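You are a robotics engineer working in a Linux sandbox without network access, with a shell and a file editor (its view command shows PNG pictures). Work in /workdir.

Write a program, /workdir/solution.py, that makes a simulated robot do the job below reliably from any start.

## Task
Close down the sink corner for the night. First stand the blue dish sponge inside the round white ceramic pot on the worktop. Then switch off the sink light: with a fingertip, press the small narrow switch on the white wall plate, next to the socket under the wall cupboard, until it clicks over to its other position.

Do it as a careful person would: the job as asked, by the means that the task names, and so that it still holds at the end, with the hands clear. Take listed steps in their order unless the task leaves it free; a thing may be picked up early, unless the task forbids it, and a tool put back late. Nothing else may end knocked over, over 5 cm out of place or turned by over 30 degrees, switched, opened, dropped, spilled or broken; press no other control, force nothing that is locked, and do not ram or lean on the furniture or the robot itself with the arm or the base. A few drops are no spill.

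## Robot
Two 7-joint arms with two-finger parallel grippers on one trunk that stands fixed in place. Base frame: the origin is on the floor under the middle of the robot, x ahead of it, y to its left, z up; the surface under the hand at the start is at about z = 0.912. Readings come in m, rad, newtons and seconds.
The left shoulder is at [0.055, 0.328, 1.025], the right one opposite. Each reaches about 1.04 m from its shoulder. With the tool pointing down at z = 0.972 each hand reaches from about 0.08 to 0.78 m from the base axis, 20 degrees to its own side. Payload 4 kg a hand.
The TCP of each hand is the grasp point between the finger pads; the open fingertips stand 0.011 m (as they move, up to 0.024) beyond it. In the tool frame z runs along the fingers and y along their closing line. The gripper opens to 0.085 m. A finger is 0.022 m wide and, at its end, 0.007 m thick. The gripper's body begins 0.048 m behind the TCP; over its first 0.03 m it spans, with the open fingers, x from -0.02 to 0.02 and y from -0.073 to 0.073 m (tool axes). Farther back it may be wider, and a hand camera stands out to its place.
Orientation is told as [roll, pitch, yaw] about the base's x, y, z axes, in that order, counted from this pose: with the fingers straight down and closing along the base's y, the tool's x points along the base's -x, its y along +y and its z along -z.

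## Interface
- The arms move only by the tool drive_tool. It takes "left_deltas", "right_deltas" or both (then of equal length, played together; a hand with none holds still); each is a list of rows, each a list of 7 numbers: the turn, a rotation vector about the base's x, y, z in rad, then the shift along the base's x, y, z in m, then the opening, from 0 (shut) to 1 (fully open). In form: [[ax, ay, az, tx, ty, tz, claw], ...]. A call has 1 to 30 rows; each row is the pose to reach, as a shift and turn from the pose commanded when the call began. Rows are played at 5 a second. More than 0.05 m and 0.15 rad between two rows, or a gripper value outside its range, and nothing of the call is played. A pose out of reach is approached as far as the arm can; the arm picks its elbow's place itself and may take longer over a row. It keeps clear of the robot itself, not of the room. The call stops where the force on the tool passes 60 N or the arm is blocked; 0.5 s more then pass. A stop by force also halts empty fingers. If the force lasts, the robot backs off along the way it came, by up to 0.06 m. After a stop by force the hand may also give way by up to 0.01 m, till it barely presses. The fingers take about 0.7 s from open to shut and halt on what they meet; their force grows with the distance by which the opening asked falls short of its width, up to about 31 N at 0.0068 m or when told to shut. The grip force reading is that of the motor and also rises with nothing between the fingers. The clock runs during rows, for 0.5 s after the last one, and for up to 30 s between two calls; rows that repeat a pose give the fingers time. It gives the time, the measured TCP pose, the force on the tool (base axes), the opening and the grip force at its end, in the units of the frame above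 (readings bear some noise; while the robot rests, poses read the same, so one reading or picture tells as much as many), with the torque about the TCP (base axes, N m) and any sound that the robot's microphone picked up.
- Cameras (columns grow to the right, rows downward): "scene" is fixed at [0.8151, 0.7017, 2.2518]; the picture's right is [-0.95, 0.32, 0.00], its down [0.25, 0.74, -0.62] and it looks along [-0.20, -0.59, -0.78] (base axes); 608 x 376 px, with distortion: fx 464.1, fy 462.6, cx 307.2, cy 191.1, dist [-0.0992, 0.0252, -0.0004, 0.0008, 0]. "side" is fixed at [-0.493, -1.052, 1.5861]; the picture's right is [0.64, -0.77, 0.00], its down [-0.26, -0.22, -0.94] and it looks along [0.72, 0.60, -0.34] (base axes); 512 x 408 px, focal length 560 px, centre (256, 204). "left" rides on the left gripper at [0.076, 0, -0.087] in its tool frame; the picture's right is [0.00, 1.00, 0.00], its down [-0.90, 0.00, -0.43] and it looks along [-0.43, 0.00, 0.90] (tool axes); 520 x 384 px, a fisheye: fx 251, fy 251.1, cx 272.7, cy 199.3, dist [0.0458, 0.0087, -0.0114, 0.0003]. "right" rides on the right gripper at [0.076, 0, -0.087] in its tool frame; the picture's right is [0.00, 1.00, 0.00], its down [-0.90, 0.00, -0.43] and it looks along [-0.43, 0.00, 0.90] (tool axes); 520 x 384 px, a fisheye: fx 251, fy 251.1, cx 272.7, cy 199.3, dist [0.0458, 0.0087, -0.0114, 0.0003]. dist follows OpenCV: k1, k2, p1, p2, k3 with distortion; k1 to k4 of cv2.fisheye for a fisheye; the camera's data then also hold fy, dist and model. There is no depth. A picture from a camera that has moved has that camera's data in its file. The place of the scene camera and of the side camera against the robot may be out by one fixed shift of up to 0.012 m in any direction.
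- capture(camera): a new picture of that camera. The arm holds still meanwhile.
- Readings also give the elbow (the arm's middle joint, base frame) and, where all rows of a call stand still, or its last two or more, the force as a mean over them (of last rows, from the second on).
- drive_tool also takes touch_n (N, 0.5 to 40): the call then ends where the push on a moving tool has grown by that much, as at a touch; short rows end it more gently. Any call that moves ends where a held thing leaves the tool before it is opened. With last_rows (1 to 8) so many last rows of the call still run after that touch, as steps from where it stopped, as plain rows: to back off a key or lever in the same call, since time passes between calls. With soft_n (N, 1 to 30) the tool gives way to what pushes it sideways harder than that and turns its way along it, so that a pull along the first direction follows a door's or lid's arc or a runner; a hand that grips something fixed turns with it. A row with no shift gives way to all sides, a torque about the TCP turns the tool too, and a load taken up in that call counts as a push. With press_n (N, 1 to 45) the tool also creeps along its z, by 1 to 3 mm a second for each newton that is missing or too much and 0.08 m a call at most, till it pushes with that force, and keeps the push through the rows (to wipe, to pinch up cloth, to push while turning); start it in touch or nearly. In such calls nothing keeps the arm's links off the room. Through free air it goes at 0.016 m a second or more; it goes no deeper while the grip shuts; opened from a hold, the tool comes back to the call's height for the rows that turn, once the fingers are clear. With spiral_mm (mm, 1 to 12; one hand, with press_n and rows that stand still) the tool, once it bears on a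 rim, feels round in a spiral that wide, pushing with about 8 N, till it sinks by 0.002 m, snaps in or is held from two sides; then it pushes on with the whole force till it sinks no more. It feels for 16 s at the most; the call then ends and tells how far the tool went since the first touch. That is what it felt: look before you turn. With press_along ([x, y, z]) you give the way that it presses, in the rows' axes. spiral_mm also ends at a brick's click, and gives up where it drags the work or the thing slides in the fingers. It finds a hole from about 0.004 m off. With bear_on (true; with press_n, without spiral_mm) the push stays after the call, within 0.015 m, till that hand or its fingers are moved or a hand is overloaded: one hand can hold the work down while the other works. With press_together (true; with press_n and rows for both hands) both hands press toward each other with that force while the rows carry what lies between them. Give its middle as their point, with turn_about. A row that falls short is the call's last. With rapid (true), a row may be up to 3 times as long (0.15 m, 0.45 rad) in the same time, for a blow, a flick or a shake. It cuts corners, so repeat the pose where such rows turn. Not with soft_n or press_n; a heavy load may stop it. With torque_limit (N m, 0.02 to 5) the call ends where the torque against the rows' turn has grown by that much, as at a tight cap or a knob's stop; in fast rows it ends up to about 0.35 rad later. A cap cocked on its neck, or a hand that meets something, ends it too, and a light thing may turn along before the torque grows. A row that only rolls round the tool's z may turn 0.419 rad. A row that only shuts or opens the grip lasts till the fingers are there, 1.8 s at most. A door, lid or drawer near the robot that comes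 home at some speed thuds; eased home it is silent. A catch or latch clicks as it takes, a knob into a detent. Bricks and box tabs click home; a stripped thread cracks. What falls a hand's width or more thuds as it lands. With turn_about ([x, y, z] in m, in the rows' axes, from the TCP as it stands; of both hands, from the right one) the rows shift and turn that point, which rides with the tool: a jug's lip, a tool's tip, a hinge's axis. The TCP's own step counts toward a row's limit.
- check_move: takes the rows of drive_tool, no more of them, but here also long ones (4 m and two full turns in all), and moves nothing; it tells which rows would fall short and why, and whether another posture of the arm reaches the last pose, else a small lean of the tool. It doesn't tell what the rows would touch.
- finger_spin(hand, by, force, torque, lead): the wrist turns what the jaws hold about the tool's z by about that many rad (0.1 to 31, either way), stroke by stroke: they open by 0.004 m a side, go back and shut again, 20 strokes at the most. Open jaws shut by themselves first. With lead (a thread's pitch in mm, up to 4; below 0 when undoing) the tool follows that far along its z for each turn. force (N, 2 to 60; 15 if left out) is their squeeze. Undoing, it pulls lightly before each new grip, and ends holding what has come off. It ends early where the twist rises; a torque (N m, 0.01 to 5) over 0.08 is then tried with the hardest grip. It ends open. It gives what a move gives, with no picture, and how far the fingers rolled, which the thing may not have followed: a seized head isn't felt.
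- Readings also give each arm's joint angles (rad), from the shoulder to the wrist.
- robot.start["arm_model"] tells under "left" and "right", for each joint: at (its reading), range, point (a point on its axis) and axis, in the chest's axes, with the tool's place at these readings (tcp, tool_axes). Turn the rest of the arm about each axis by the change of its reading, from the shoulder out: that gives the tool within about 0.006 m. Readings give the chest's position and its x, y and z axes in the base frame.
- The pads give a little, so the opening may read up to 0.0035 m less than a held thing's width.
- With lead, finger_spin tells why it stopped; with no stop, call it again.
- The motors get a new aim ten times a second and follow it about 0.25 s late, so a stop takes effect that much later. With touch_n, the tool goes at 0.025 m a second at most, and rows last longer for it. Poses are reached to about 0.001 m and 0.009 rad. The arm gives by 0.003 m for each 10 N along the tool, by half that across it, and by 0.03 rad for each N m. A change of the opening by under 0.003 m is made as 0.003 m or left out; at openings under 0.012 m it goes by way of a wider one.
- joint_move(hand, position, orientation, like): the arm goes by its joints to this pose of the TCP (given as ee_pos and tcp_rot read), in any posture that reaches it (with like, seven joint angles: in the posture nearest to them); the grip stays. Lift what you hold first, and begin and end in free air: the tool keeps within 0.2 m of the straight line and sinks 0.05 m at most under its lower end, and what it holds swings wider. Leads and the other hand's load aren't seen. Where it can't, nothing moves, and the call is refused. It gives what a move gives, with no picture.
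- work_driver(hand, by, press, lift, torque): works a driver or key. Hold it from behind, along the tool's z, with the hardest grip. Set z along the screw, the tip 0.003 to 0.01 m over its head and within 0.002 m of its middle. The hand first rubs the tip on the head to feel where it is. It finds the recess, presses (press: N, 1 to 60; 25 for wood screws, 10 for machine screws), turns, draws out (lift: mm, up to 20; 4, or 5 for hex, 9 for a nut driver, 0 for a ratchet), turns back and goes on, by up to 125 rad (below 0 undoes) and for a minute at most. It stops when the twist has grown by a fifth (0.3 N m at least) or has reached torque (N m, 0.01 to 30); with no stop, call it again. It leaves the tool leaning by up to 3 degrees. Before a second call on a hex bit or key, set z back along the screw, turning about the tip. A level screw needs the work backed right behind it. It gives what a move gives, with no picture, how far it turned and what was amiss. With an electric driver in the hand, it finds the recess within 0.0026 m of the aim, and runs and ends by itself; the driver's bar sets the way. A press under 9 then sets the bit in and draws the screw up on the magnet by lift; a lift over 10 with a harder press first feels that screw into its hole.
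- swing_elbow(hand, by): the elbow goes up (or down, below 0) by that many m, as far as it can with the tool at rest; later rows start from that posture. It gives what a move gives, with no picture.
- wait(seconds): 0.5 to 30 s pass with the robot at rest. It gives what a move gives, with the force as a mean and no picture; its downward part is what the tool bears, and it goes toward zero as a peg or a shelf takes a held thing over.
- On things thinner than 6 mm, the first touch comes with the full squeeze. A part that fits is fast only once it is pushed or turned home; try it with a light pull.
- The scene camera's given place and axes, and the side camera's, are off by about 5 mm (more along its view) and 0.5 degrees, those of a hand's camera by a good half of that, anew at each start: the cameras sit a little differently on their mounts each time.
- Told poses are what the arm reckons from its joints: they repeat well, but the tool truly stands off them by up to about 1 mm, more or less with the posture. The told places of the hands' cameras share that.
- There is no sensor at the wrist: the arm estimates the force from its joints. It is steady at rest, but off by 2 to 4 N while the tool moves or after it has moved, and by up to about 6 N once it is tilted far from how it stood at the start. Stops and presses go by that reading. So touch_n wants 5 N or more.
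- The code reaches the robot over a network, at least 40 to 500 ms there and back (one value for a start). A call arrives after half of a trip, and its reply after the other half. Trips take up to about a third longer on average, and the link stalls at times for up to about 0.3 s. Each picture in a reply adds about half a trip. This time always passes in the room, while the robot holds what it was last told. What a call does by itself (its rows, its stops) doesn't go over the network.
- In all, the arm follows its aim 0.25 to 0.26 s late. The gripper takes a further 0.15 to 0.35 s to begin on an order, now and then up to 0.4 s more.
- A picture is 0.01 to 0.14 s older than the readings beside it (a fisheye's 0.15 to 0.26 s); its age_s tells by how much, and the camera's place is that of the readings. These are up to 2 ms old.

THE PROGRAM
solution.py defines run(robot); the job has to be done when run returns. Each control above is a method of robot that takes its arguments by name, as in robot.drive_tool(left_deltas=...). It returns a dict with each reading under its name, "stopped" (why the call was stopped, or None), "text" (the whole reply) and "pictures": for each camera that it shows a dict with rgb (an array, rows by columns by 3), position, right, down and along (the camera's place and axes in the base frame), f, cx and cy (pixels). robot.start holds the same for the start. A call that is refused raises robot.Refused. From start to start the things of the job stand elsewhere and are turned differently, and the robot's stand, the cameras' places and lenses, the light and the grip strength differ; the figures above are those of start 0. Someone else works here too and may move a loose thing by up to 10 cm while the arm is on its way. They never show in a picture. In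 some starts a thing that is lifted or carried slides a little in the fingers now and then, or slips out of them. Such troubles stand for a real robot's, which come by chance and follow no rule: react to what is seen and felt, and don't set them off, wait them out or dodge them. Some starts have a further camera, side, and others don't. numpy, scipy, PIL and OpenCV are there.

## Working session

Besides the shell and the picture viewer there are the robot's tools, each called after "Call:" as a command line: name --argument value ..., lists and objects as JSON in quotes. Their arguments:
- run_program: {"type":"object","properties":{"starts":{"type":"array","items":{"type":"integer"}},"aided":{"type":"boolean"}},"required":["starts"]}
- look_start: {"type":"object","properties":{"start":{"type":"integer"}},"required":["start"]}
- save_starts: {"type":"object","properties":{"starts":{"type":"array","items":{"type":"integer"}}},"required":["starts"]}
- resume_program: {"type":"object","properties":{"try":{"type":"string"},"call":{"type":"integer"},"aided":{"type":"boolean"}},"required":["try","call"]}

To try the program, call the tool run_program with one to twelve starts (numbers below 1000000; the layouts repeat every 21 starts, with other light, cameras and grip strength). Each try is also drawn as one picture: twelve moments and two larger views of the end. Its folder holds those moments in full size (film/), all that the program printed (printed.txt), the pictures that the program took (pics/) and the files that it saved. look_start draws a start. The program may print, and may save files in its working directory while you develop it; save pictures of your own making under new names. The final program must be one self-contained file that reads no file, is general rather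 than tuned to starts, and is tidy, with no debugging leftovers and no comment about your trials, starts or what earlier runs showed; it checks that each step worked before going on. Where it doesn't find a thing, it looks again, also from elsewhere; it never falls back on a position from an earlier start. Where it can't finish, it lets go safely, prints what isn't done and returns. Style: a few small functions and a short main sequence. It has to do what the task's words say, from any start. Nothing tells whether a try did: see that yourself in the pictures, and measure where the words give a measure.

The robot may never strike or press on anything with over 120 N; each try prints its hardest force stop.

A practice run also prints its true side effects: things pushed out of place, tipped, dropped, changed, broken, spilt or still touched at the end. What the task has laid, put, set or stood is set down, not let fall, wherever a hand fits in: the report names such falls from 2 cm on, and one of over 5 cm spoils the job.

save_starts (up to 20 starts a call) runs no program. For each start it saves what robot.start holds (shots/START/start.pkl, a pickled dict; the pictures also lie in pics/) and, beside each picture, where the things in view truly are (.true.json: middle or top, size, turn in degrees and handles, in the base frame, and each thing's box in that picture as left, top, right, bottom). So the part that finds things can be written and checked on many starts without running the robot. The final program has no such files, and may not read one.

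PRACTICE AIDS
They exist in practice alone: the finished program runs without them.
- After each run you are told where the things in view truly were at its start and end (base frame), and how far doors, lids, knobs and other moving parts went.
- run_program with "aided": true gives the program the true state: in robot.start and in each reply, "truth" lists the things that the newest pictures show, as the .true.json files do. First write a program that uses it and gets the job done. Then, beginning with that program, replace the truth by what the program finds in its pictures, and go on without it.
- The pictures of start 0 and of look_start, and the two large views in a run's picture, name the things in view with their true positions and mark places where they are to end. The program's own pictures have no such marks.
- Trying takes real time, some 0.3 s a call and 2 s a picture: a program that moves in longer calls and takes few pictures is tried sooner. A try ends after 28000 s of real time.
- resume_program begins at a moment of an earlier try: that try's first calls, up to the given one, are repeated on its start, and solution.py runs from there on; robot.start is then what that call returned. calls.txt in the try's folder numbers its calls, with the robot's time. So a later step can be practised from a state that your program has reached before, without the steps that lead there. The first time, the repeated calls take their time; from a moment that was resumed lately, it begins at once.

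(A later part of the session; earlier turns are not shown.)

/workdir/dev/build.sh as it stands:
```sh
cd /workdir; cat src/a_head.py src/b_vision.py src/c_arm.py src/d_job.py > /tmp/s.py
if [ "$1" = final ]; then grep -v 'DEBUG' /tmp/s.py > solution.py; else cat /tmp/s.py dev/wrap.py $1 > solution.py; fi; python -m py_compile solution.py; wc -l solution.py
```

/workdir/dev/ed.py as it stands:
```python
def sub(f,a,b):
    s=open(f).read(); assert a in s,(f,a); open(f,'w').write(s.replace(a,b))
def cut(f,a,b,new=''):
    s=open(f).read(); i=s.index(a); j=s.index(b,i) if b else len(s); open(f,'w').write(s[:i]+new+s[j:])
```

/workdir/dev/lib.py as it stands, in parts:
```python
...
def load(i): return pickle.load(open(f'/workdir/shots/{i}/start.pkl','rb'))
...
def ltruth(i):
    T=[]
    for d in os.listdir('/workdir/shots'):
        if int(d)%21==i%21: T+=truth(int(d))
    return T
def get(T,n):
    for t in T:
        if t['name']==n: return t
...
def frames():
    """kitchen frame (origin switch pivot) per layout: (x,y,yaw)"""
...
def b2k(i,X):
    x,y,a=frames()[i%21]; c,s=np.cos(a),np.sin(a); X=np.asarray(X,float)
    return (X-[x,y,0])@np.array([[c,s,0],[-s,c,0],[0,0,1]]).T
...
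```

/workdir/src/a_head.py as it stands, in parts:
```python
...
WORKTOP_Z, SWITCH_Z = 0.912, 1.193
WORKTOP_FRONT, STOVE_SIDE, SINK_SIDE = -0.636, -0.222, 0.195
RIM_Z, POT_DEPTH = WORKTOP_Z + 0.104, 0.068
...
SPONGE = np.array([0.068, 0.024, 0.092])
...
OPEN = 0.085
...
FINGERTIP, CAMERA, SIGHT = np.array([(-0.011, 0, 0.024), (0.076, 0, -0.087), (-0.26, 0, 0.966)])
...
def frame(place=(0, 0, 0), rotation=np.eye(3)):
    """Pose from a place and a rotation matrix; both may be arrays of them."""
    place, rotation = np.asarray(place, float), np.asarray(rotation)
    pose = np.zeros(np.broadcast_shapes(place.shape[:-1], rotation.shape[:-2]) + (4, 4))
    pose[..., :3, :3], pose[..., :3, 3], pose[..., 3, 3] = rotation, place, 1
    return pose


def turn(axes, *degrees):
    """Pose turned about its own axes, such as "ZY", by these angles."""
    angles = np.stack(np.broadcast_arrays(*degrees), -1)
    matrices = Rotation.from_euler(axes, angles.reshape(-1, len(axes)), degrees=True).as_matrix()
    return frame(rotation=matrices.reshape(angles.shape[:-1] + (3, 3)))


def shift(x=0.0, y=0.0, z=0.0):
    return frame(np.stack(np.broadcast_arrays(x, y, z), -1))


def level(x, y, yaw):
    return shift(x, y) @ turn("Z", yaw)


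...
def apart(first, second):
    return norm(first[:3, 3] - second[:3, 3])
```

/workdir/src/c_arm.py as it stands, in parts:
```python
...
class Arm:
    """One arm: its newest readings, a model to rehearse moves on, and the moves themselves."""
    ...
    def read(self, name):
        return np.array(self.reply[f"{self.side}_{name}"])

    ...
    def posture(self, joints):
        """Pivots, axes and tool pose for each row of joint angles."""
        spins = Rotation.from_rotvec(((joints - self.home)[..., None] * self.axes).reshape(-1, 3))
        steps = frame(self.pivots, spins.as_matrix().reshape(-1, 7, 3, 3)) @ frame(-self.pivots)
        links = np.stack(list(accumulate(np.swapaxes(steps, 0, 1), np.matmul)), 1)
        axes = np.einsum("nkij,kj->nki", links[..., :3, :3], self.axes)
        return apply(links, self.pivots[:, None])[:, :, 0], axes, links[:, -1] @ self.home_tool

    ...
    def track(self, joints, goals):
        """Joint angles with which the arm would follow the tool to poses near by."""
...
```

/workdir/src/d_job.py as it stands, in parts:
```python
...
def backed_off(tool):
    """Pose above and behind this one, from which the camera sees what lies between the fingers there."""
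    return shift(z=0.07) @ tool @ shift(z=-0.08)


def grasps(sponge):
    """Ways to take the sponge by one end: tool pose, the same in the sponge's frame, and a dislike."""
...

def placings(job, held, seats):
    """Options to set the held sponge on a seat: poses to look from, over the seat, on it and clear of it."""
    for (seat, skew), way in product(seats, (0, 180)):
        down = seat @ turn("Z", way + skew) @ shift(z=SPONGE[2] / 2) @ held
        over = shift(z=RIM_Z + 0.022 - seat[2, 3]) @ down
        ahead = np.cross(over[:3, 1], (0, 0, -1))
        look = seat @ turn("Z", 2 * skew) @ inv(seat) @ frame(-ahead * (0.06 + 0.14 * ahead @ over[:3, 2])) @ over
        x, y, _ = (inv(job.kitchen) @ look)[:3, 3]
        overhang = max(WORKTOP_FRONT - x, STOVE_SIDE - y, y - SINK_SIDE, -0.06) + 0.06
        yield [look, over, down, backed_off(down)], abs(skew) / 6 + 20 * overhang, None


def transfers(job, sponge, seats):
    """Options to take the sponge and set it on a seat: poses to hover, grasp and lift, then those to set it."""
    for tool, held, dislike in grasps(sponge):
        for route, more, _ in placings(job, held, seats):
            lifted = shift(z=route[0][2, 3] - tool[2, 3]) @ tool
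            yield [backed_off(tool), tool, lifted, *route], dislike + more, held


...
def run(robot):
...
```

Call:
run_program --starts '[90,93,91,56,59,54]' --aided true

```text
start 90: the program ran to its end; ended at 118 s after 61 calls; force stops 0; side effects: none; picture: runs/012_start90/film.png
truly, at the start (base frame, m): dish sponge middle [0.361, -0.388, 0.958]; sponge pot top [0.537, -0.283, 0.948], turned -146.0 degrees; faucet spout middle [0.601, 0.351, 1.171], turned to 0.0 degrees (shut -10.0, open 85.0); sponge pot middle [0.537, -0.283, 0.964], turned -146.0 degrees; top kitchen drawer middle [0.386, -0.404, 0.764], slid to 0.0 (shut 0.0, open 0.36); dish soap pump middle [0.725, 0.479, 1.17], slid to -0.0 (shut 0.0, open 0.016); faucet lever middle [0.722, 0.21, 0.996], turned to 0.0 degrees (shut 0.0, open 50.0); dish soap bottle middle [0.735, 0.479, 1.03], turned -90.0 degrees; left tip-out tray middle [0.205, 0.49, 0.774], turned to -0.0 degrees (shut 0.0, open 42.0)
truly, at the end (base frame, m): dish sponge middle [0.538, -0.283, 0.994]; sponge pot top [0.537, -0.283, 0.948], turned -146.0 degrees; sink light switch middle [0.811, -0.356, 1.188], turned to -25.0 degrees (shut -25.0, open 25.0); sponge pot middle [0.537, -0.283, 0.964], turned -146.0 degrees; paper towel roll middle [0.367, 0.798, 1.051], turned -90.0 degrees; left tip-out tray middle [0.205, 0.49, 0.774], turned to -0.0 degrees (shut 0.0, open 42.0); kettle lid middle [0.599, -0.784, 1.083], turned -82.0 degrees; stove kettle middle [0.597, -0.77, 1.058], turned -82.0 degrees
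truly, parts that move: faucet spout turns from -10 (shut) to 85 (open) degrees: 0 at the start, 0 to 0 on the way, 0 at the end; top kitchen drawer slides from 0 (shut) to 360 (open) mm: 0 at the start, 0 to 0 on the way, 0 at the end; dish soap pump slides from 0 (shut) to 16 (open) mm: -0 at the start, -0 to -0 on the way, -0 at the end; faucet lever turns from 0 (shut) to 50 (open) degrees: 0 at the start, 0 to 0 on the way, 0 at the end; left tip-out tray turns from 0 (shut) to 42 (open) degrees: -0 at the start, -0 to -0 on the way, -0 at the end; front left burner knob turns from 0 (shut) to 160 (open) degrees: 0 at the start, 0 to 0 on the way, 0 at the end; rear left burner knob turns from 0 (shut) to 160 (open) degrees: 0 at the start, 0 to 0 on the way, 0 at the end; sink light switch turns from -25 (shut) to 25 (open) degrees: 25 at the start, -25 to 25 on the way, -25 at the end
INJECT loss in put_in_pot/set_down 0 [0.4965, -0.3106, 1.1176]
Looking again: the hand didn't get where it was sent ((injected loss)).
Done: the sponge stands in the pot and the switch has clicked over.

start 93: the program ran to its end; ended at 94 s after 43 calls; force stops 0; side effects: none; picture: runs/012_start93/film.png
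truly, at the start (base frame, m): dish sponge middle [0.585, 0.069, 0.958]; sponge pot top [0.706, 0.085, 0.948], turned -83.0 degrees; sink light switch middle [1.037, 0.015, 1.197], turned to 25.0 degrees (shut -25.0, open 25.0); burner grate middle [0.554, -0.382, 0.931], turned -90.0 degrees; front left burner knob middle [0.395, -0.359, 0.832], turned to 0.0 degrees (shut 0.0, open 160.0); rear left burner knob middle [0.396, -0.454, 0.832], turned to 0.0 degrees (shut 0.0, open 160.0); kettle lid middle [0.826, -0.414, 1.083], turned -82.0 degrees; stove kettle middle [0.824, -0.4, 1.058], turned -82.0 degrees; right tip-out tray middle [0.433, 0.38, 0.774], turned to -0.0 degrees (shut 0.0, open 42.0); burner grate middle [0.824, -0.4, 0.931], turned -90.0 degrees; oven knob middle [0.397, -0.593, 0.832], turned to 0.0 degrees (shut 0.0, open 270.0)
truly, at the end (base frame, m): dish sponge middle [0.71, 0.087, 0.994]; sink light switch middle [1.037, 0.015, 1.188], turned to -25.0 degrees (shut -25.0, open 25.0); sponge pot middle [0.706, 0.085, 0.964], turned -83.0 degrees; kettle lid middle [0.826, -0.414, 1.083], turned -82.0 degrees; stove kettle middle [0.824, -0.4, 1.058], turned -82.0 degrees; burner grate middle [0.824, -0.4, 0.931], turned -90.0 degrees
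truly, parts that move: sink light switch turns from -25 (shut) to 25 (open) degrees: 25 at the start, -25 to 25 on the way, -25 at the end; front left burner knob turns from 0 (shut) to 160 (open) degrees: 0 at the start, 0 to 0 on the way, 0 at the end; rear left burner knob turns from 0 (shut) to 160 (open) degrees: 0 at the start, 0 to 0 on the way, 0 at the end; right tip-out tray turns from 0 (shut) to 42 (open) degrees: -0 at the start, -0 to -0 on the way, -0 at the end; oven knob turns from 0 (shut) to 270 (open) degrees: 0 at the start, 0 to 0 on the way, 0 at the end; rear right burner knob turns from 0 (shut) to 160 (open) degrees: 0 at the start, 0 to 0 on the way, 0 at the end; top kitchen drawer slides from 0 (shut) to 360 (open) mm: 0 at the start, 0 to 0 on the way, 0 at the end; second kitchen drawer slides from 0 (shut) to 360 (open) mm: 0 at the start, 0 to 0 on the way, 0 at the end
Done: the sponge stands in the pot and the switch has clicked over.

start 91: the program ran to its end; ended at 100 s after 42 calls; force stops 0; side effects: none; picture: runs/012_start91/film.png
truly, at the start (base frame, m): dish sponge middle [0.213, -0.63, 0.958]; sponge pot top [0.712, -0.473, 0.948], turned 95.0 degrees; paper towel roll middle [0.386, 0.592, 1.051], turned -90.0 degrees; faucet spout middle [0.6, 0.145, 1.171], turned to 0.0 degrees (shut -10.0, open 85.0); dish soap pump middle [0.723, 0.273, 1.17], slid to -0.0 (shut 0.0, open 0.016); dish soap bottle middle [0.734, 0.273, 1.03], turned -90.0 degrees; dishwasher tablet middle [0.617, 0.564, 0.919], turned -66.0 degrees; left tip-out tray middle [0.203, 0.284, 0.774], turned to -0.0 degrees (shut 0.0, open 42.0); sponge pot middle [0.712, -0.473, 0.964], turned 95.0 degrees; right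 tip-out tray middle [0.206, -0.196, 0.774], turned to -0.0 degrees (shut 0.0, open 42.0)
truly, at the end (base frame, m): dish sponge middle [0.715, -0.473, 0.994]; sponge pot top [0.712, -0.473, 0.948], turned 95.0 degrees; sink light switch middle [0.809, -0.561, 1.188], turned to -25.0 degrees (shut -25.0, open 25.0); sponge pot middle [0.712, -0.473, 0.964], turned 95.0 degrees; paper towel roll middle [0.386, 0.592, 1.051], turned -90.0 degrees; faucet spout middle [0.6, 0.145, 1.171], turned to 0.0 degrees (shut -10.0, open 85.0); dish soap pump middle [0.723, 0.273, 1.17], slid to -0.0 (shut 0.0, open 0.016); dish soap bottle middle [0.734, 0.273, 1.03], turned -90.0 degrees; left tip-out tray middle [0.203, 0.284, 0.774], turned to -0.0 degrees (shut 0.0, open 42.0)
truly, parts that move: faucet spout turns from -10 (shut) to 85 (open) degrees: 0 at the start, 0 to 0 on the way, 0 at the end; dish soap pump slides from 0 (shut) to 16 (open) mm: -0 at the start, -0 to -0 on the way, -0 at the end; left tip-out tray turns from 0 (shut) to 42 (open) degrees: -0 at the start, -0 to -0 on the way, -0 at the end; right tip-out tray turns from 0 (shut) to 42 (open) degrees: -0 at the start, -0 to -0 on the way, -0 at the end; top kitchen drawer slides from 0 (shut) to 360 (open) mm: 0 at the start, 0 to 0 on the way, 0 at the end; sink light switch turns from -25 (shut) to 25 (open) degrees: 25 at the start, -25 to 25 on the way, -25 at the end; rear left burner knob turns from 0 (shut) to 160 (open) degrees: 0 at the start, 0 to 0 on the way, 0 at the end; second kitchen drawer slides from 0 (shut) to 360 (open) mm: 0 at the start, 0 to 0 on the way, 0 at the end
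Done: the sponge stands in the pot and the switch has clicked over.

start 56: the program ran to its end; ended at 85 s after 42 calls; force stops 0; side effects: blue sponge on the floor; picture: runs/012_start56/film.png
truly, at the start (base frame, m): dish sponge middle [0.327, -0.288, 0.958]; sponge pot top [0.743, -0.404, 0.948], turned 149.0 degrees; sink light switch middle [0.9, -0.259, 1.197], turned to 25.0 degrees (shut -25.0, open 25.0); faucet spout middle [0.614, 0.42, 1.171], turned to 0.0 degrees (shut -10.0, open 85.0); sponge pot middle [0.743, -0.404, 0.964], turned 149.0 degrees; top kitchen drawer middle [0.483, -0.353, 0.764], slid to 0.0 (shut 0.0, open 0.36); faucet lever middle [0.749, 0.294, 0.996], turned to 0.0 degrees (shut 0.0, open 50.0); burner grate middle [0.463, -0.706, 0.931], turned -83.0 degrees; dish soap pump middle [0.723, 0.561, 1.17], slid to -0.0 (shut 0.0, open 0.016); left tip-out tray middle [0.205, 0.515, 0.774], turned to -0.0 degrees (shut 0.0, open 42.0); dish soap bottle middle [0.733, 0.563, 1.03], turned -83.0 degrees; stove kettle middle [0.734, -0.694, 1.058], turned -75.0 degrees; kettle lid middle [0.738, -0.708, 1.083], turned -75.0 degrees
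truly, at the end (base frame, m): dish sponge middle [0.229, -0.45, 0.012]; sponge pot top [0.743, -0.404, 0.948], turned 149.0 degrees; sink light switch middle [0.9, -0.259, 1.197], turned to 25.0 degrees (shut -25.0, open 25.0); paper towel roll middle [0.339, 0.839, 1.051], turned -83.0 degrees; top kitchen drawer middle [0.483, -0.353, 0.764], slid to 0.0 (shut 0.0, open 0.36); left tip-out tray middle [0.205, 0.515, 0.774], turned to -0.0 degrees (shut 0.0, open 42.0); sponge pot middle [0.743, -0.404, 0.964], turned 149.0 degrees
truly, parts that move: sink light switch turns from -25 (shut) to 25 (open) degrees: 25 at the start, 25 to 25 on the way, 25 at the end; faucet spout turns from -10 (shut) to 85 (open) degrees: 0 at the start, 0 to 0 on the way, 0 at the end; top kitchen drawer slides from 0 (shut) to 360 (open) mm: 0 at the start, 0 to 0 on the way, 0 at the end; faucet lever turns from 0 (shut) to 50 (open) degrees: 0 at the start, 0 to 0 on the way, 0 at the end; dish soap pump slides from 0 (shut) to 16 (open) mm: -0 at the start, -0 to -0 on the way, -0 at the end; left tip-out tray turns from 0 (shut) to 42 (open) degrees: -0 at the start, -0 to -0 on the way, -0 at the end; front left burner knob turns from 0 (shut) to 160 (open) degrees: 0 at the start, 0 to 0 on the way, 0 at the end; rear left burner knob turns from 0 (shut) to 160 (open) degrees: 0 at the start, 0 to 0 on the way, 0 at the end
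INJECT loss in put_in_pot/close_in 9 [0.3487, -0.3073, 1.1367]
Looking again: the hand didn't get where it was sent ((injected loss)).
Not done: the sponge isn't in the pot and the light isn't switched off, because the sponge isn't seen.

start 59: the program ran to its end; ended at 91 s after 43 calls; force stops 0; side effects: none; picture: runs/012_start59/film.png
truly, at the start (base frame, m): dish sponge middle [0.574, 0.047, 0.958]; sponge pot top [0.566, 0.219, 0.948], turned -167.0 degrees; sink light switch middle [0.97, 0.142, 1.197], turned to 25.0 degrees (shut -25.0, open 25.0); burner grate middle [0.482, -0.249, 0.931], turned -90.0 degrees; sponge pot middle [0.566, 0.219, 0.964], turned -167.0 degrees; rear left burner knob middle [0.323, -0.319, 0.832], turned to 0.0 degrees (shut 0.0, open 160.0); front left burner knob middle [0.323, -0.224, 0.832], turned to 0.0 degrees (shut 0.0, open 160.0); oven knob middle [0.322, -0.458, 0.832], turned to 0.0 degrees (shut 0.0, open 270.0); kettle lid middle [0.753, -0.285, 1.083], turned -82.0 degrees; burner grate middle [0.479, -0.669, 0.931], turned -90.0 degrees; right tip-out tray middle [0.371, 0.514, 0.774], turned to -0.0 degrees (shut 0.0, open 42.0); stove kettle middle [0.751, -0.27, 1.058], turned -82.0 degrees; rear right burner knob middle [0.321, -0.597, 0.832], turned to 0.0 degrees (shut 0.0, open 160.0); burner grate middle [0.751, -0.27, 0.931], turned -90.0 degrees
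truly, at the end (base frame, m): dish sponge middle [0.569, 0.222, 0.994]; sink light switch middle [0.97, 0.142, 1.188], turned to -25.0 degrees (shut -25.0, open 25.0); sponge pot middle [0.566, 0.219, 0.964], turned -167.0 degrees; rear right burner knob middle [0.321, -0.597, 0.832], turned to 0.0 degrees (shut 0.0, open 160.0); front right burner knob middle [0.321, -0.692, 0.832], turned to 0.0 degrees (shut 0.0, open 160.0); oven knob middle [0.322, -0.458, 0.832], turned to 0.0 degrees (shut 0.0, open 270.0); burner grate middle [0.479, -0.669, 0.931], turned -90.0 degrees; kettle lid middle [0.753, -0.285, 1.083], turned -82.0 degrees; stove kettle middle [0.751, -0.27, 1.058], turned -82.0 degrees
truly, parts that move: sink light switch turns from -25 (shut) to 25 (open) degrees: 25 at the start, -25 to 25 on the way, -25 at the end; rear left burner knob turns from 0 (shut) to 160 (open) degrees: 0 at the start, 0 to 0 on the way, 0 at the end; front left burner knob turns from 0 (shut) to 160 (open) degrees: 0 at the start, 0 to 0 on the way, 0 at the end; oven knob turns from 0 (shut) to 270 (open) degrees: 0 at the start, 0 to 0 on the way, 0 at the end; right tip-out tray turns from 0 (shut) to 42 (open) degrees: -0 at the start, -0 to -0 on the way, -0 at the end; rear right burner knob turns from 0 (shut) to 160 (open) degrees: 0 at the start, 0 to 0 on the way, 0 at the end; front right burner knob turns from 0 (shut) to 160 (open) degrees: 0 at the start, 0 to 0 on the way, 0 at the end; top kitchen drawer slides from 0 (shut) to 360 (open) mm: 0 at the start, 0 to 0 on the way, 0 at the end
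INJECT loss in put_in_pot/set_down 4 [0.5658, 0.2197, 1.115]
Looking again: the hand didn't get where it was sent ((injected loss)).
Done: the sponge stands in the pot and the switch has clicked over.

start 54: the program ran to its end; ended at 126 s after 58 calls; force stops 0; side effects: none; picture: runs/012_start54/film.png
truly, at the start (base frame, m): dish sponge middle [0.49, -0.313, 0.958]; sink light switch middle [0.863, -0.35, 1.197], turned to 25.0 degrees (shut -25.0, open 25.0); faucet spout middle [0.629, 0.348, 1.171], turned to 0.0 degrees (shut -10.0, open 85.0); sponge pot middle [0.587, -0.51, 0.964], turned 23.0 degrees; dish soap pump middle [0.748, 0.481, 1.17], slid to -0.0 (shut 0.0, open 0.016); left tip-out tray middle [0.228, 0.474, 0.774], turned to -0.0 degrees (shut 0.0, open 42.0); faucet lever middle [0.754, 0.213, 0.996], turned to 0.0 degrees (shut 0.0, open 50.0); dish soap bottle middle [0.758, 0.482, 1.03], turned -88.0 degrees
truly, at the end (base frame, m): dish sponge middle [0.587, -0.508, 0.994]; sink light switch middle [0.863, -0.35, 1.188], turned to -25.0 degrees (shut -25.0, open 25.0); sponge pot middle [0.587, -0.51, 0.964], turned 23.0 degrees; paper towel roll middle [0.394, 0.788, 1.051], turned -88.0 degrees; left tip-out tray middle [0.228, 0.474, 0.774], turned to -0.0 degrees (shut 0.0, open 42.0); kettle lid middle [0.666, -0.786, 1.083], turned -80.0 degrees; stove kettle middle [0.663, -0.772, 1.058], turned -80.0 degrees
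truly, parts that move: sink light switch turns from -25 (shut) to 25 (open) degrees: 25 at the start, -25 to 25 on the way, -25 at the end; faucet spout turns from -10 (shut) to 85 (open) degrees: 0 at the start, 0 to 0 on the way, 0 at the end; dish soap pump slides from 0 (shut) to 16 (open) mm: -0 at the start, -0 to -0 on the way, -0 at the end; left tip-out tray turns from 0 (shut) to 42 (open) degrees: -0 at the start, -0 to -0 on the way, -0 at the end; faucet lever turns from 0 (shut) to 50 (open) degrees: 0 at the start, 0 to 0 on the way, 0 at the end; right tip-out tray turns from 0 (shut) to 42 (open) degrees: -0 at the start, -0 to -0 on the way, -0 at the end
INJECT loss in put_in_pot/close_in 4 [0.387, -0.4956, 1.131]
Looking again: the hand didn't get where it was sent ((injected loss)).
Done: the sponge stands in the pot and the switch has clicked over.
```

```bash
cd /workdir/dev && cat mc.py; tail -5 mc2.txt; python - <<'E'
from lib import *
for i in range(21):
    T=ltruth(i); s=get(T,'dish sponge'); p=get(T,'sponge pot'); F=frames()[i]
    print(i,np.round(F[:2],2),'sponge',b2k(i,s['centre'])[:2].round(2),'pot',None if p is None else b2k(i,p.get('centre') or p['top'])[:2].round(2))
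E
nproc
```

```text
import sys,time; sys.path.insert(0,'/workdir/dev')
import lib, numpy as np
exec(''.join(open('/workdir/src/'+n).read() for n in('a_head.py','b_vision.py','c_arm.py','d_job.py')))
POTS={0:(-0.29,-0.16,-73),1:(-0.3,0.0,0),5:(-0.16,0.08,15)}
def layout(i):
    T=lib.ltruth(i); F=lib.frames()[i%21]; K=level(F[0],F[1],np.degrees(F[2])); p=lib.get(T,'sponge pot'); sp=lib.get(T,'dish sponge')
    C=np.array(sp['corners'])[:,:2]; d=np.linalg.svd(C-C.mean(0))[2][0]
    S=shift(z=0.958)@level(*sp['centre'][:2],np.degrees(np.arctan2(d[1],d[0])))
    P=shift(z=RIM_Z)@(level(*(p.get('centre') or p.get('top'))[:2],p['yaw']) if p else K@level(*POTS[i%21]))
    return K,P,S
class Mock:
    def __init__(s,i):
        s.start=lib.load(i); s.rep=dict(s.start); s.m={d:Arm(s,d) for d in('left','right')}
    def drive_tool(s,**kw):
        side='left' if 'left_deltas' in kw else 'right'; a=s.m[side]; a.reply=s.rep; t=a.tool; q=a.read('joint angles')[None]
        for r in np.array(kw[side+'_deltas']):
            q=a.track(q,frame(t[:3,3]+r[3:6],Rotation.from_rotvec(r[:3]).as_matrix()@t[:3,:3])[None])
        t=a.posture(q)[2][0]; s.rep=dict(s.rep); s.rep.update({side+'_joint angles':q[0],side+'_ee_pos':t[:3,3],side+'_tcp_rot':Rotation.from_matrix(t[:3,:3]@np.diag([-1,1,-1])).as_euler('xyz')})
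        return s.rep
    def joint_move(s,hand,position,like,orientation):
        a=s.m[hand]; a.reply=s.rep; g=frame(position,Rotation.from_euler('xyz',orientation).as_matrix()@np.diag([-1,1,-1])); q=np.array([like],float)
        for _ in range(20): q=a.track(q,g[None])
        Q=np.linspace(a.read('joint angles'),q[0],20); s.jroom=getattr(s,'jroom',[])+[round(float(a.room(Q,[(s.K,*b) for b in FURNITURE]).min()),1)]
        s.rep=dict(s.rep); s.rep.update({hand+'_joint angles':q[0],hand+'_ee_pos':position,hand+'_tcp_rot':orientation}); return s.rep
COST=[]
_r=Arm.rehearse
def reh(s,routes,boxes):
    c=_r(s,routes,boxes); COST.append((round(float(c.min()),1),int(np.isfinite(c).sum()))); s.boxes=boxes; return c
Arm.rehearse=reh; Arm.look=lambda s:None
def att(K,t):
    z=(inv(K)@t)[:3]; return round(np.degrees(np.arctan2(z[0,1],-z[1,1]))),round(np.degrees(np.arccos(np.clip(-z[2,2],-1,1))))
def trial(i,K,P,S):
    global locate_kitchen
    locate_kitchen=lambda r:K; COST.clear(); r=Mock(i); r.K=K; job=Job(r); st='survey'; out=''; t=time.time()
    try:
        job.look_at((-0.42,0,0.95),0.40,0,40); st='survey2'
        job.look_at((-0.10,0,1.05),0.52,0,78); st='transfer'
        job.pot=P; way,w=plan_transfer(job,S); job.arm.travel(way); out+=f' w{w} g{att(K,way[2])} p{att(K,way[-1])}'; st='plate'
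        job.arm.gap=0; job.look_at((0,0,1.17),0.33,0,88); st='press'
        way=plan_press(job,K@shift(z=SWITCH_Z)); job.arm.travel(way); out+=f' s{att(K,way[-1])} q{job.arm.read("joint angles").round(1)}'; st='ok'
    except Failed as e: st='FAIL '+st+' '+str(e)
    return st,f'{job.arm.side[0]} {r.jroom} {out} {COST} {time.time()-t:.1f}s'
def rand(seed):
    g=np.random.default_rng(seed); i=seed%21; K=layout(i)[0]
    while 1:
        p=g.uniform((-0.56,-0.16,-90),(-0.08,0.13,90)); s=g.uniform((-0.61,-0.19,-90),(-0.33,0.12,90))
        if norm(p[:2]-s[:2])>0.125: return i,K,shift(z=RIM_Z)@K@level(*p),shift(z=0.958)@K@level(*s),p.round(2),s.round(2)
if __name__=='__main__':
    if len(sys.argv)==1:
        for i in range(21): print(i,*trial(i,*layout(i)),flush=True)
    else:
        for seed in range(int(sys.argv[1]),int(sys.argv[2])):
            *a,p,s=rand(seed); print(seed,a[0],p,s,*trial(*a),flush=True)
225 15 [-2.700e-01 -3.000e-02  8.973e+01] [-5.500e-01  1.000e-02  7.306e+01] ok r [4.9]  w0.024 g(73, 60) p(-90, 60) s(0, 92) q[ 0.3  1.2  1.6  1.2 -2.8  0.9  1.4] [(0.1, 208), (0.1, 160), (1.2, 53), (0.1, 28), (0.5, 49)] 2.7s
226 16 [-2.400e-01  4.000e-02  8.114e+01] [ -0.38  -0.   -70.66] ok r [4.0, 2.1]  w0.068 g(19, 45) p(-9, 45) s(0, 92) q[ 0.2  0.8 -0.6  1.3  2.5  0.9 -2.1] [(0.1, 197), (0.1, 71), (0.9, 18), (0.2, 110), (0.1, 55)] 2.1s
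227 17 [-3.200e-01 -2.000e-02 -5.882e+01] [ -0.51   0.07 -27.65] ok l [3.5, 5.2]  w0.024 g(-28, 45) p(-59, 45) s(0, 92) q[-0.1  1.2 -1.3  1.1  2.7  0.9 -1.7] [(0.1, 210), (0.1, 158), (1.4, 35), (0.1, 104), (0.4, 58)] 2.8s
228 18 [-0.24 -0.03  0.15] [ -0.53   0.04 -32.76] ok l [3.9, 6.1]  w0.024 g(-33, 45) p(0, 45) s(0, 100) q[ 0.8  1.4  1.6  0.7  0.1  0.  -1.6] [(0.1, 180), (0.1, 119), (0.9, 19), (0.1, 86), (0.2, 44)] 2.1s
229 19 [ -0.14   0.11 -88.87] [ -0.53   0.   -19.56] ok l [4.0, 5.8]  w0.068 g(-110, 70) p(1, 70) s(0, 100) q[ 0.3  1.   0.   0.9 -0.6 -0.6  0.5] [(0.1, 210), (0.1, 179), (1.4, 14), (0.0, 55), (0.1, 60)] 2.2s
0 [ 0.83 -0.48] sponge [-0.45 -0.19] pot None
1 [0.98 0.13] sponge [-0.59 -0.05] pot None
2 [ 0.87 -0.47] sponge [-0.42 -0.16] pot [-0.52  0.03]
3 [ 0.95 -0.47] sponge [-0.49 -0.16] pot [-0.4  0.1]
4 [ 0.9  -0.57] sponge [-0.59  0.07] pot [-0.24  0.01]
5 [1.03 0.03] sponge [-0.49 -0.13] pot None
6 [ 0.82 -0.36] sponge [-0.46 -0.03] pot [-0.28  0.07]
7 [ 0.82 -0.56] sponge [-0.61 -0.07] pot [-0.11  0.09]
8 [ 0.96 -0.36] sponge [-0.61 -0.09] pot [-0.41 -0.09]
9 [1.05 0.02] sponge [-0.46  0.06] pot [-0.34  0.07]
10 [ 1.   -0.42] sponge [-0.39 -0.09] pot [-0.45  0.13]
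11 [ 0.98 -0.04] sponge [-0.44 -0.07] pot [-0.28 -0.1 ]
12 [ 0.87 -0.35] sponge [-0.38  0.05] pot [-0.29 -0.15]
13 [ 1.05 -0.08] sponge [-0.47 -0.08] pot [-0.09 -0.04]
14 [ 0.91 -0.26] sponge [-0.58  0.04] pot [-0.18 -0.13]
15 [ 0.99 -0.41] sponge [-0.39  0.04] pot [-0.55 -0.06]
16 [ 0.89 -0.06] sponge [-0.4   0.02] pot [-0.27 -0.04]
17 [0.98 0.14] sponge [-0.4 -0.1] pot [-0.41  0.07]
18 [1.02 0.03] sponge [-0.57 -0.03] pot [-0.14  0.08]
19 [1.01 0.12] sponge [-0.48 -0.16] pot [-0.47  0.12]
20 [ 0.81 -0.56] sponge [-0.53 -0.  ] pot [-0.12  0.1 ]
2
```

```bash
cd /workdir && for n in 90 56 54; do grep -h "__init__" runs/012_start$n/trace.txt | cut -c1-160; done
```

```text
  c1 3.5 __init__/park/swing/call [0.2766, 0.5199, 1.1498] (-116, 0) F[0.6, -0.9, 0.3] g0.0853/0.0 q[-2.   0.5 -2.   1.6  0.5  1.8  2.1]
  c2 6.3 __init__/park/swing/call [0.1047, 0.6169, 1.15] (-52, 0) F[1.0, -0.5, -0.8] g0.0853/0.0 q[-2.6  0.6 -2.   1.6  0.5  1.8  1.6]
  c3 9.2 __init__/unwind/park/swing/call [0.286, -0.5189, 1.15] (112, 0) F[0.6, 2.5, -0.5] g0.0853/0.0 q[ 0.8 -0.3  1.1  1.6  0.3  1.7  2.3]
  c4 12.0 __init__/unwind/park/swing/call [0.1154, -0.6163, 1.1503] (43, 0) F[1.9, 0.7, -2.8] g0.0853/0.1 q[ 0.2 -0.4  1.1  1.6  0.3  1.7  1.7]
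  c5 17.8 __init__/unwind/call [0.1151, -0.6167, 1.1503] (-80, 0) F[2.2, 2.4, 0.2] g0.0853/0.1 q[-0.7 -0.1  0.7  1.6  0.1  1.6 -0.1]
  c6 19.9 __init__/unwind/swing/call [0.288, -0.5167, 1.15] (-40, 0) F[0.8, 1.4, -2.0] g0.0853/0.0 q[-0.4 -0.1  0.3  1.6  0.   1.6 -0. ]
  c7 22.1 __init__/unwind/swing/call [0.3545, -0.3312, 1.1503] (0, 0) F[1.8, 1.4, -1.4] g0.0853/0.1 q[-0.  -0.  -0.   1.6 -0.   1.6  0. ]
  c1 3.0 __init__/park/swing/call [0.2747, 0.5169, 1.1497] (-166, 0) F[-1.5, -3.3, 2.1] g0.0853/0.0 q[-2.  -0.1 -1.1  1.6 -0.1  1.6 -2.5]
  c2 5.1 __init__/park/swing/call [0.1058, 0.6143, 1.15] (-151, 0) F[-0.5, -1.5, 1.2] g0.0853/0.0 q[-2.1 -0.1 -0.6  1.6 -0.   1.6 -2.2]
  c3 7.9 __init__/unwind/park/swing/call [0.2854, -0.521, 1.15] (167, 0) F[-0.4, -0.2, 0.4] g0.0853/0.0 q[ 0.6 -0.2  1.1  1.6  0.2  1.6 -2.9]
  c4 10.1 __init__/unwind/park/swing/call [0.1135, -0.6199, 1.1497] (152, 0) F[0.0, -0.3, 0.2] g0.0853/0.0 q[ 0.2 -0.3  1.2  1.6  0.3  1.7 -2.6]
  c5 18.2 __init__/unwind/call [0.1139, -0.6198, 1.1495] (-80, 0) F[-0.6, -0.1, -0.2] g0.0853/0.1 q[-0.6 -0.1  0.7  1.6  0.1  1.6 -0.1]
  c6 20.4 __init__/unwind/swing/call [0.2855, -0.5205, 1.1501] (-40, 0) F[-0.8, -0.5, 0.7] g0.0853/0.1 q[-0.4 -0.1  0.3  1.6  0.   1.6 -0. ]
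  c7 22.5 __init__/unwind/swing/call [0.3533, -0.3338, 1.1505] (-1, 0) F[-1.4, -0.5, 0.3] g0.0853/0.1 q[-0.1 -0.  -0.   1.6  0.   1.6  0. ]
  c1 2.9 __init__/park/swing/call [0.2747, 0.517, 1.1503] (-166, 0) F[-0.8, 0.6, -0.5] g0.0853/0.0 q[-1.9 -0.1 -1.   1.6 -0.1  1.6 -2.5]
  c2 5.2 __init__/park/swing/call [0.1054, 0.6139, 1.1495] (-153, 0) F[1.6, -0.8, 1.1] g0.0853/0.1 q[-2.  -0.1 -0.6  1.6 -0.   1.6 -2.2]
  c3 7.4 __init__/unwind/park/swing/call [0.2749, -0.5178, 1.1503] (165, 0) F[1.4, 1.6, -0.6] g0.0853/0.0 q[-2.  -0.1 -1.1  1.6 -0.1  1.6 -2.5]
  c4 9.7 __init__/unwind/park/swing/call [0.1055, -0.6135, 1.1499] (151, 0) F[1.4, 1.5, -0.4] g0.0853/0.0 q[-2.1 -0.1 -0.6  1.6 -0.   1.6 -2.2]
  c5 16.6 __init__/unwind/call [0.1052, -0.6133, 1.1496] (-80, 0) F[-0.9, 0.0, -0.9] g0.0853/0.1 q[-0.7 -0.1  0.6  1.6  0.1  1.6 -0.1]
  c6 18.8 __init__/unwind/swing/call [0.2777, -0.515, 1.1504] (-40, 0) F[-0.3, 0.8, -1.1] g0.0853/0.0 q[-0.4 -0.1  0.3  1.6  0.   1.6 -0. ]
  c7 21.1 __init__/unwind/swing/call [0.344, -0.3278, 1.1492] (0, 0) F[1.5, -1.3, -1.4] g0.0853/0.2 q[-0.1 -0.1 -0.1  1.6 -0.   1.6  0. ]
```

```bash
cd /workdir && python - <<'E'
import sys; sys.path.insert(0,'dev')
from ed import *
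d='src/d_job.py'
sub(d,'''def placings(job, held, seats):''','''def inward(job, pose):
    """Shift that brings a pose well inside the worktop's edges, where a carried thing is safe."""
    x, y, _ = (inv(job.kitchen) @ pose)[:3, 3]
    inside = max(x, WORKTOP_FRONT + 0.12), np.clip(y, STOVE_SIDE + 0.12, SINK_SIDE - 0.12)
    return job.kitchen[:3, :2] @ np.subtract(inside, (x, y))


def placings(job, held, seats):''')
sub(d,'''        x, y, _ = (inv(job.kitchen) @ look)[:3, 3]
        overhang = max(WORKTOP_FRONT - x, STOVE_SIDE - y, y - SINK_SIDE, -0.06) + 0.06
        yield [look, over, down, backed_off(down)], abs(skew) / 6 + 20 * overhang, None
''','''        yield [look, over, down, backed_off(down)], abs(skew) / 6 + 100 * norm(inward(job, look)) ** 2, None
''')
sub(d,'''    for tool, held, dislike in grasps(sponge):
        for route, more, _ in placings(job, held, seats):
            lifted = shift(z=route[0][2, 3] - tool[2, 3]) @ tool
''','''    drawn_in = frame(inward(job, sponge))
    if apart(drawn_in @ sponge, job.pot) < 0.15:
        drawn_in = np.eye(4)
    for tool, held, dislike in grasps(sponge):
        for route, more, _ in placings(job, held, seats):
            lifted = shift(z=route[0][2, 3] - tool[2, 3]) @ drawn_in @ tool
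''')
E
cat > dev/mc.py <<'E'
import sys,time,io,contextlib; sys.path.insert(0,'/workdir/dev')
import lib, numpy as np
DEBUG=[]
exec(''.join(open('/workdir/src/'+n).read() for n in('a_head.py','b_vision.py','c_arm.py','d_job.py')))
np.set_printoptions(suppress=True,linewidth=200)
POTS={0:(-0.29,-0.16,-73),1:(-0.3,0.0,0),5:(-0.16,0.08,15)}
def layout(i):
    T=lib.ltruth(i); F=lib.frames()[i%21]; K=level(F[0],F[1],np.degrees(F[2])); p=lib.get(T,'sponge pot'); sp=lib.get(T,'dish sponge')
    C=np.array(sp['corners'])[:,:2]; d=np.linalg.svd(C-C.mean(0))[2][0]
    S=shift(z=0.958)@level(*sp['centre'][:2],np.degrees(np.arctan2(d[1],d[0])))
    P=shift(z=RIM_Z)@(level(*(p.get('centre') or p.get('top'))[:2],p['yaw']) if p else K@level(*POTS[i%21]))
    return K,P,S
def att(K,t):
    z=(inv(K)@t)[:3]; return round(np.degrees(np.arctan2(z[0,1],-z[1,1]))),round(np.degrees(np.arccos(np.clip(-z[2,2],-1,1))))
class Mock:
    class Refused(Exception): pass
    def __init__(s,i,K,P,S):
        s.start=lib.load(i); s.rep=dict(s.start); s.m={d:Arm(s,d) for d in('left','right')}; s.K,s.P,s.S,s.h,s.out=K,P,S,None,''
    def set(s,side,q):
        t=s.m[side].posture(q)[2][0]; s.rep=dict(s.rep); s.rep.update({side+'_joint angles':q[0],side+'_ee_pos':t[:3,3],side+'_tcp_rot':Rotation.from_matrix(t[:3,:3]@np.diag([-1,1,-1])).as_euler('xyz'),'stopped':None,'text':'click'}); return t
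    def drive_tool(s,**kw):
        side='left' if 'left_deltas' in kw else 'right'; a=s.m[side]; a.reply=s.rep; t=a.tool; q=a.read('joint angles')[None]
        for r in np.array(kw[side+'_deltas']):
            q=a.track(q,frame(t[:3,3]+r[3:6],Rotation.from_rotvec(r[:3]).as_matrix()@t[:3,:3])[None])
        t=s.set(side,q); gap=r[6]*OPEN; w=np.abs((inv(s.S)@t)[:3,1])@SPONGE
        if s.h is not None:
            s.S=t@s.h
            if gap>np.abs(inv(s.h)[:3,1])@SPONGE: s.h=None; s.out+=f' put{att(s.K,t)}'
        elif apart(t,s.S)<0.06 and gap<w-0.005: s.h=inv(t)@s.S; s.out+=f' take{"W" if w>0.05 else ""}{att(s.K,t)}'
        s.rep.update({side+'_finger_gap':gap,side+'_grip_force':0 if s.h is None else 5}); return s.rep
    def joint_move(s,hand,position,like,orientation):
        a=s.m[hand]; g=frame(position,Rotation.from_euler('xyz',orientation).as_matrix()@np.diag([-1,1,-1])); q=np.array([[-0.7,-0.1,0.7,1.6,0.1,1.6,-0.1]])
        for _ in range(5): q=a.track(q,g[None])
        s.set(hand,q); return s.rep
COST=[]
_r=Arm.rehearse
def reh(s,routes,boxes):
    t=time.process_time(); c=_r(s,routes,boxes); COST.append((round(float(c.min()),1),time.process_time()-t)); return c
Arm.rehearse=reh; Arm.look=lambda s:s.tool; View=lambda p:None
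def seen(t,pose):
    x,y,z=np.array([[0,1,0],[-0.9,0,-0.43],[-0.43,0,0.9]])@((inv(t)@pose)[:3,3]-CAMERA)
    return pose if z>0 and abs(np.arctan2(y,z))<0.68 and abs(np.arctan2(x,z))<0.85 else None
def trial(i,K,P,S):
    r=Mock(i,K,P,S); COST.clear(); G=globals()
    G.update(find_kitchen=lambda v:K,find_pot=lambda v,k,l:seen(v,P),find_plate=lambda v,k:K@shift(z=SWITCH_Z),
             find_sponge=lambda v,k,h:seen(v,r.S) if r.S[2,3]<0.97 else None,shows_sponge=lambda v,k,p,m:apart(p,r.S)<m and seen(v,shift(z=0.03)@r.S) is not None)
    o=io.StringIO()
    with contextlib.redirect_stdout(o): run(r)
    t=o.getvalue().strip().split('\n'); c=np.array(COST)
    return ('ok' if t[-1].startswith('Done') else 'FAIL '+t[-1][-45:])+f' again{len(t)-1} {r.out} worst {c[np.isfinite(c[:,0]),0].max()} cpu {c[:,1].sum():.0f}'
def rand(seed,lying):
    g=np.random.default_rng(seed); i=seed%40; y=g.uniform(-0.58,0.15); K=level(g.uniform(0.80 if y<-0.2 else 0.87,1.05 if y>-0.2 else 1.0),y,g.uniform(-7,7))
    while 1:
        p=g.uniform((-0.57,-0.16,-90),(-0.08,0.13,90)); s=g.uniform((-0.61,-0.19,-90),(-0.12 if lying else -0.28,0.15,90))
        rest=turn("XY",*[(0,0),(90,0),(0,90)][lying]); rest=shift(z=WORKTOP_Z+np.abs(rest[2,:3])@SPONGE/2)@rest
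        if norm(p[:2]-s[:2])>0.115: return i,K,shift(z=RIM_Z)@K@level(*p),K@level(*s)@rest,p.round(2),s.round(2)
if __name__=='__main__':
    if len(sys.argv)==1:
        for i in range(21): print(i,trial(i,*layout(i)),flush=True)
    else:
        for seed in range(int(sys.argv[1]),int(sys.argv[2])):
            *a,p,s=rand(seed,int(sys.argv[3])); print(seed,a[1][:2,3].round(2),'pot',p,'sp',s,trial(*a),flush=True)
E
cd dev; export OMP_NUM_THREADS=1 OPENBLAS_NUM_THREADS=1; (timeout 560 python mc.py 0 150 0 > mc1.txt 2>&1 &) ; time python mc.py
```

```text
0 ok again0  take(-90, 63) put(-73, 63) worst 0.9 cpu 5
1 ok again0  take(-56, 30) put(0, 30) worst 0.9 cpu 6
2 ok again0  take(9, 15) put(-66, 15) worst 0.9 cpu 5
3 ok again0  take(-94, 30) put(10, 30) worst 0.8 cpu 6
4 ok again0  takeW(55, 55) put(34, 55) worst 0.5 cpu 6
5 ok again0  take(-3, 55) put(15, 55) worst 0.4 cpu 4
6 ok again0  take(54, 45) put(34, 45) worst 0.9 cpu 6
7 ok again0  takeW(10, 63) put(5, 63) worst 0.7 cpu 6
8 ok again0  take(-12, 15) put(-19, 15) worst 0.6 cpu 6
9 ok again0  takeW(43, 30) put(7, 30) worst 0.7 cpu 5
10 ok again0  takeW(17, 15) put(28, 15) worst 2.1 cpu 5
11 ok again0  take(-39, 45) put(-12, 45) worst 0.5 cpu 5
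12 ok again0  take(71, 55) put(21, 55) worst 1.9 cpu 5
13 ok again0  take(-72, 63) put(27, 63) worst 1.6 cpu 5
14 ok again0  take(63, 63) put(-38, 63) worst 1.2 cpu 6
15 ok again0  take(-107, 30) put(-64, 30) worst 0.8 cpu 5
16 ok again0  take(41, 45) put(-14, 45) worst 1.1 cpu 5
17 ok again0  take(-12, 30) put(13, 30) worst 0.6 cpu 6
18 ok again0  takeW(48, 63) put(24, 63) worst 1.1 cpu 5
19 ok again0  take(33, 15) put(-26, 15) worst 0.8 cpu 7
20 ok again0  takeW(7, 55) put(-5, 55) worst 2.4 cpu 7
real	2m4.523s
user	2m0.450s
sys	0m3.116s
```

```bash
cd /workdir/dev; export OMP_NUM_THREADS=1 OPENBLAS_NUM_THREADS=1; timeout 430 python mc.py 200 260 1 > mc2.txt 2>&1; for f in mc1.txt mc2.txt; do wc -l $f; grep -c "put.*put" $f; grep FAIL $f | cut -c1-220; done; grep "put.*put" mc1.txt mc2.txt | cut -c1-220 | head
```

```text
70 mc1.txt
2
37 [ 0.99 -0.07] pot [-0.23 -0.07 -8.98] sp [ -0.29  -0.17 -56.94] FAIL he sponge didn't get there in eight attempts. again8  worst 0.5 cpu 106
11 mc2.txt
0
200 [ 0.99 -0.11] pot [-0.48  0.01  9.21] sp [ -0.35  -0.06 -79.06] FAIL he sponge didn't get there in eight attempts. again8  worst 0.7 cpu 35
203 [ 0.93 -0.01] pot [-0.46 -0.07 65.18] sp [-0.31 -0.04 38.61] FAIL he sponge didn't get there in eight attempts. again8  worst 1.5 cpu 46
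205 [0.91 0.08] pot [ -0.48  -0.04 -65.66] sp [ -0.38  -0.16 -20.7 ] FAIL he sponge didn't get there in eight attempts. again8  worst 1.1 cpu 65
207 [ 0.9  -0.38] pot [-0.29  0.08 -3.69] sp [-0.2  -0.09 29.27] FAIL he sponge didn't get there in eight attempts. again8  worst 1.2 cpu 84
210 [ 0.99 -0.05] pot [-0.27 -0.16 11.91] sp [-0.41 -0.03 55.75] FAIL he sponge didn't get there in eight attempts. again8  worst 1.3 cpu 98
mc1.txt:26 [ 0.85 -0.22] pot [-0.22  0.08  8.7 ] sp [-0.4  -0.13  9.78] ok again0  take(10, 30) put(9, 30) take(9, 45) put(9, 45) worst 1.8 cpu 25
mc1.txt:44 [ 0.85 -0.49] pot [-0.1  -0.11 64.31] sp [-0.56 -0.08 31.99] ok again0  take(32, 63) put(64, 63) takeW(-26, 63) put(-26, 63) worst 3.0 cpu 36
```

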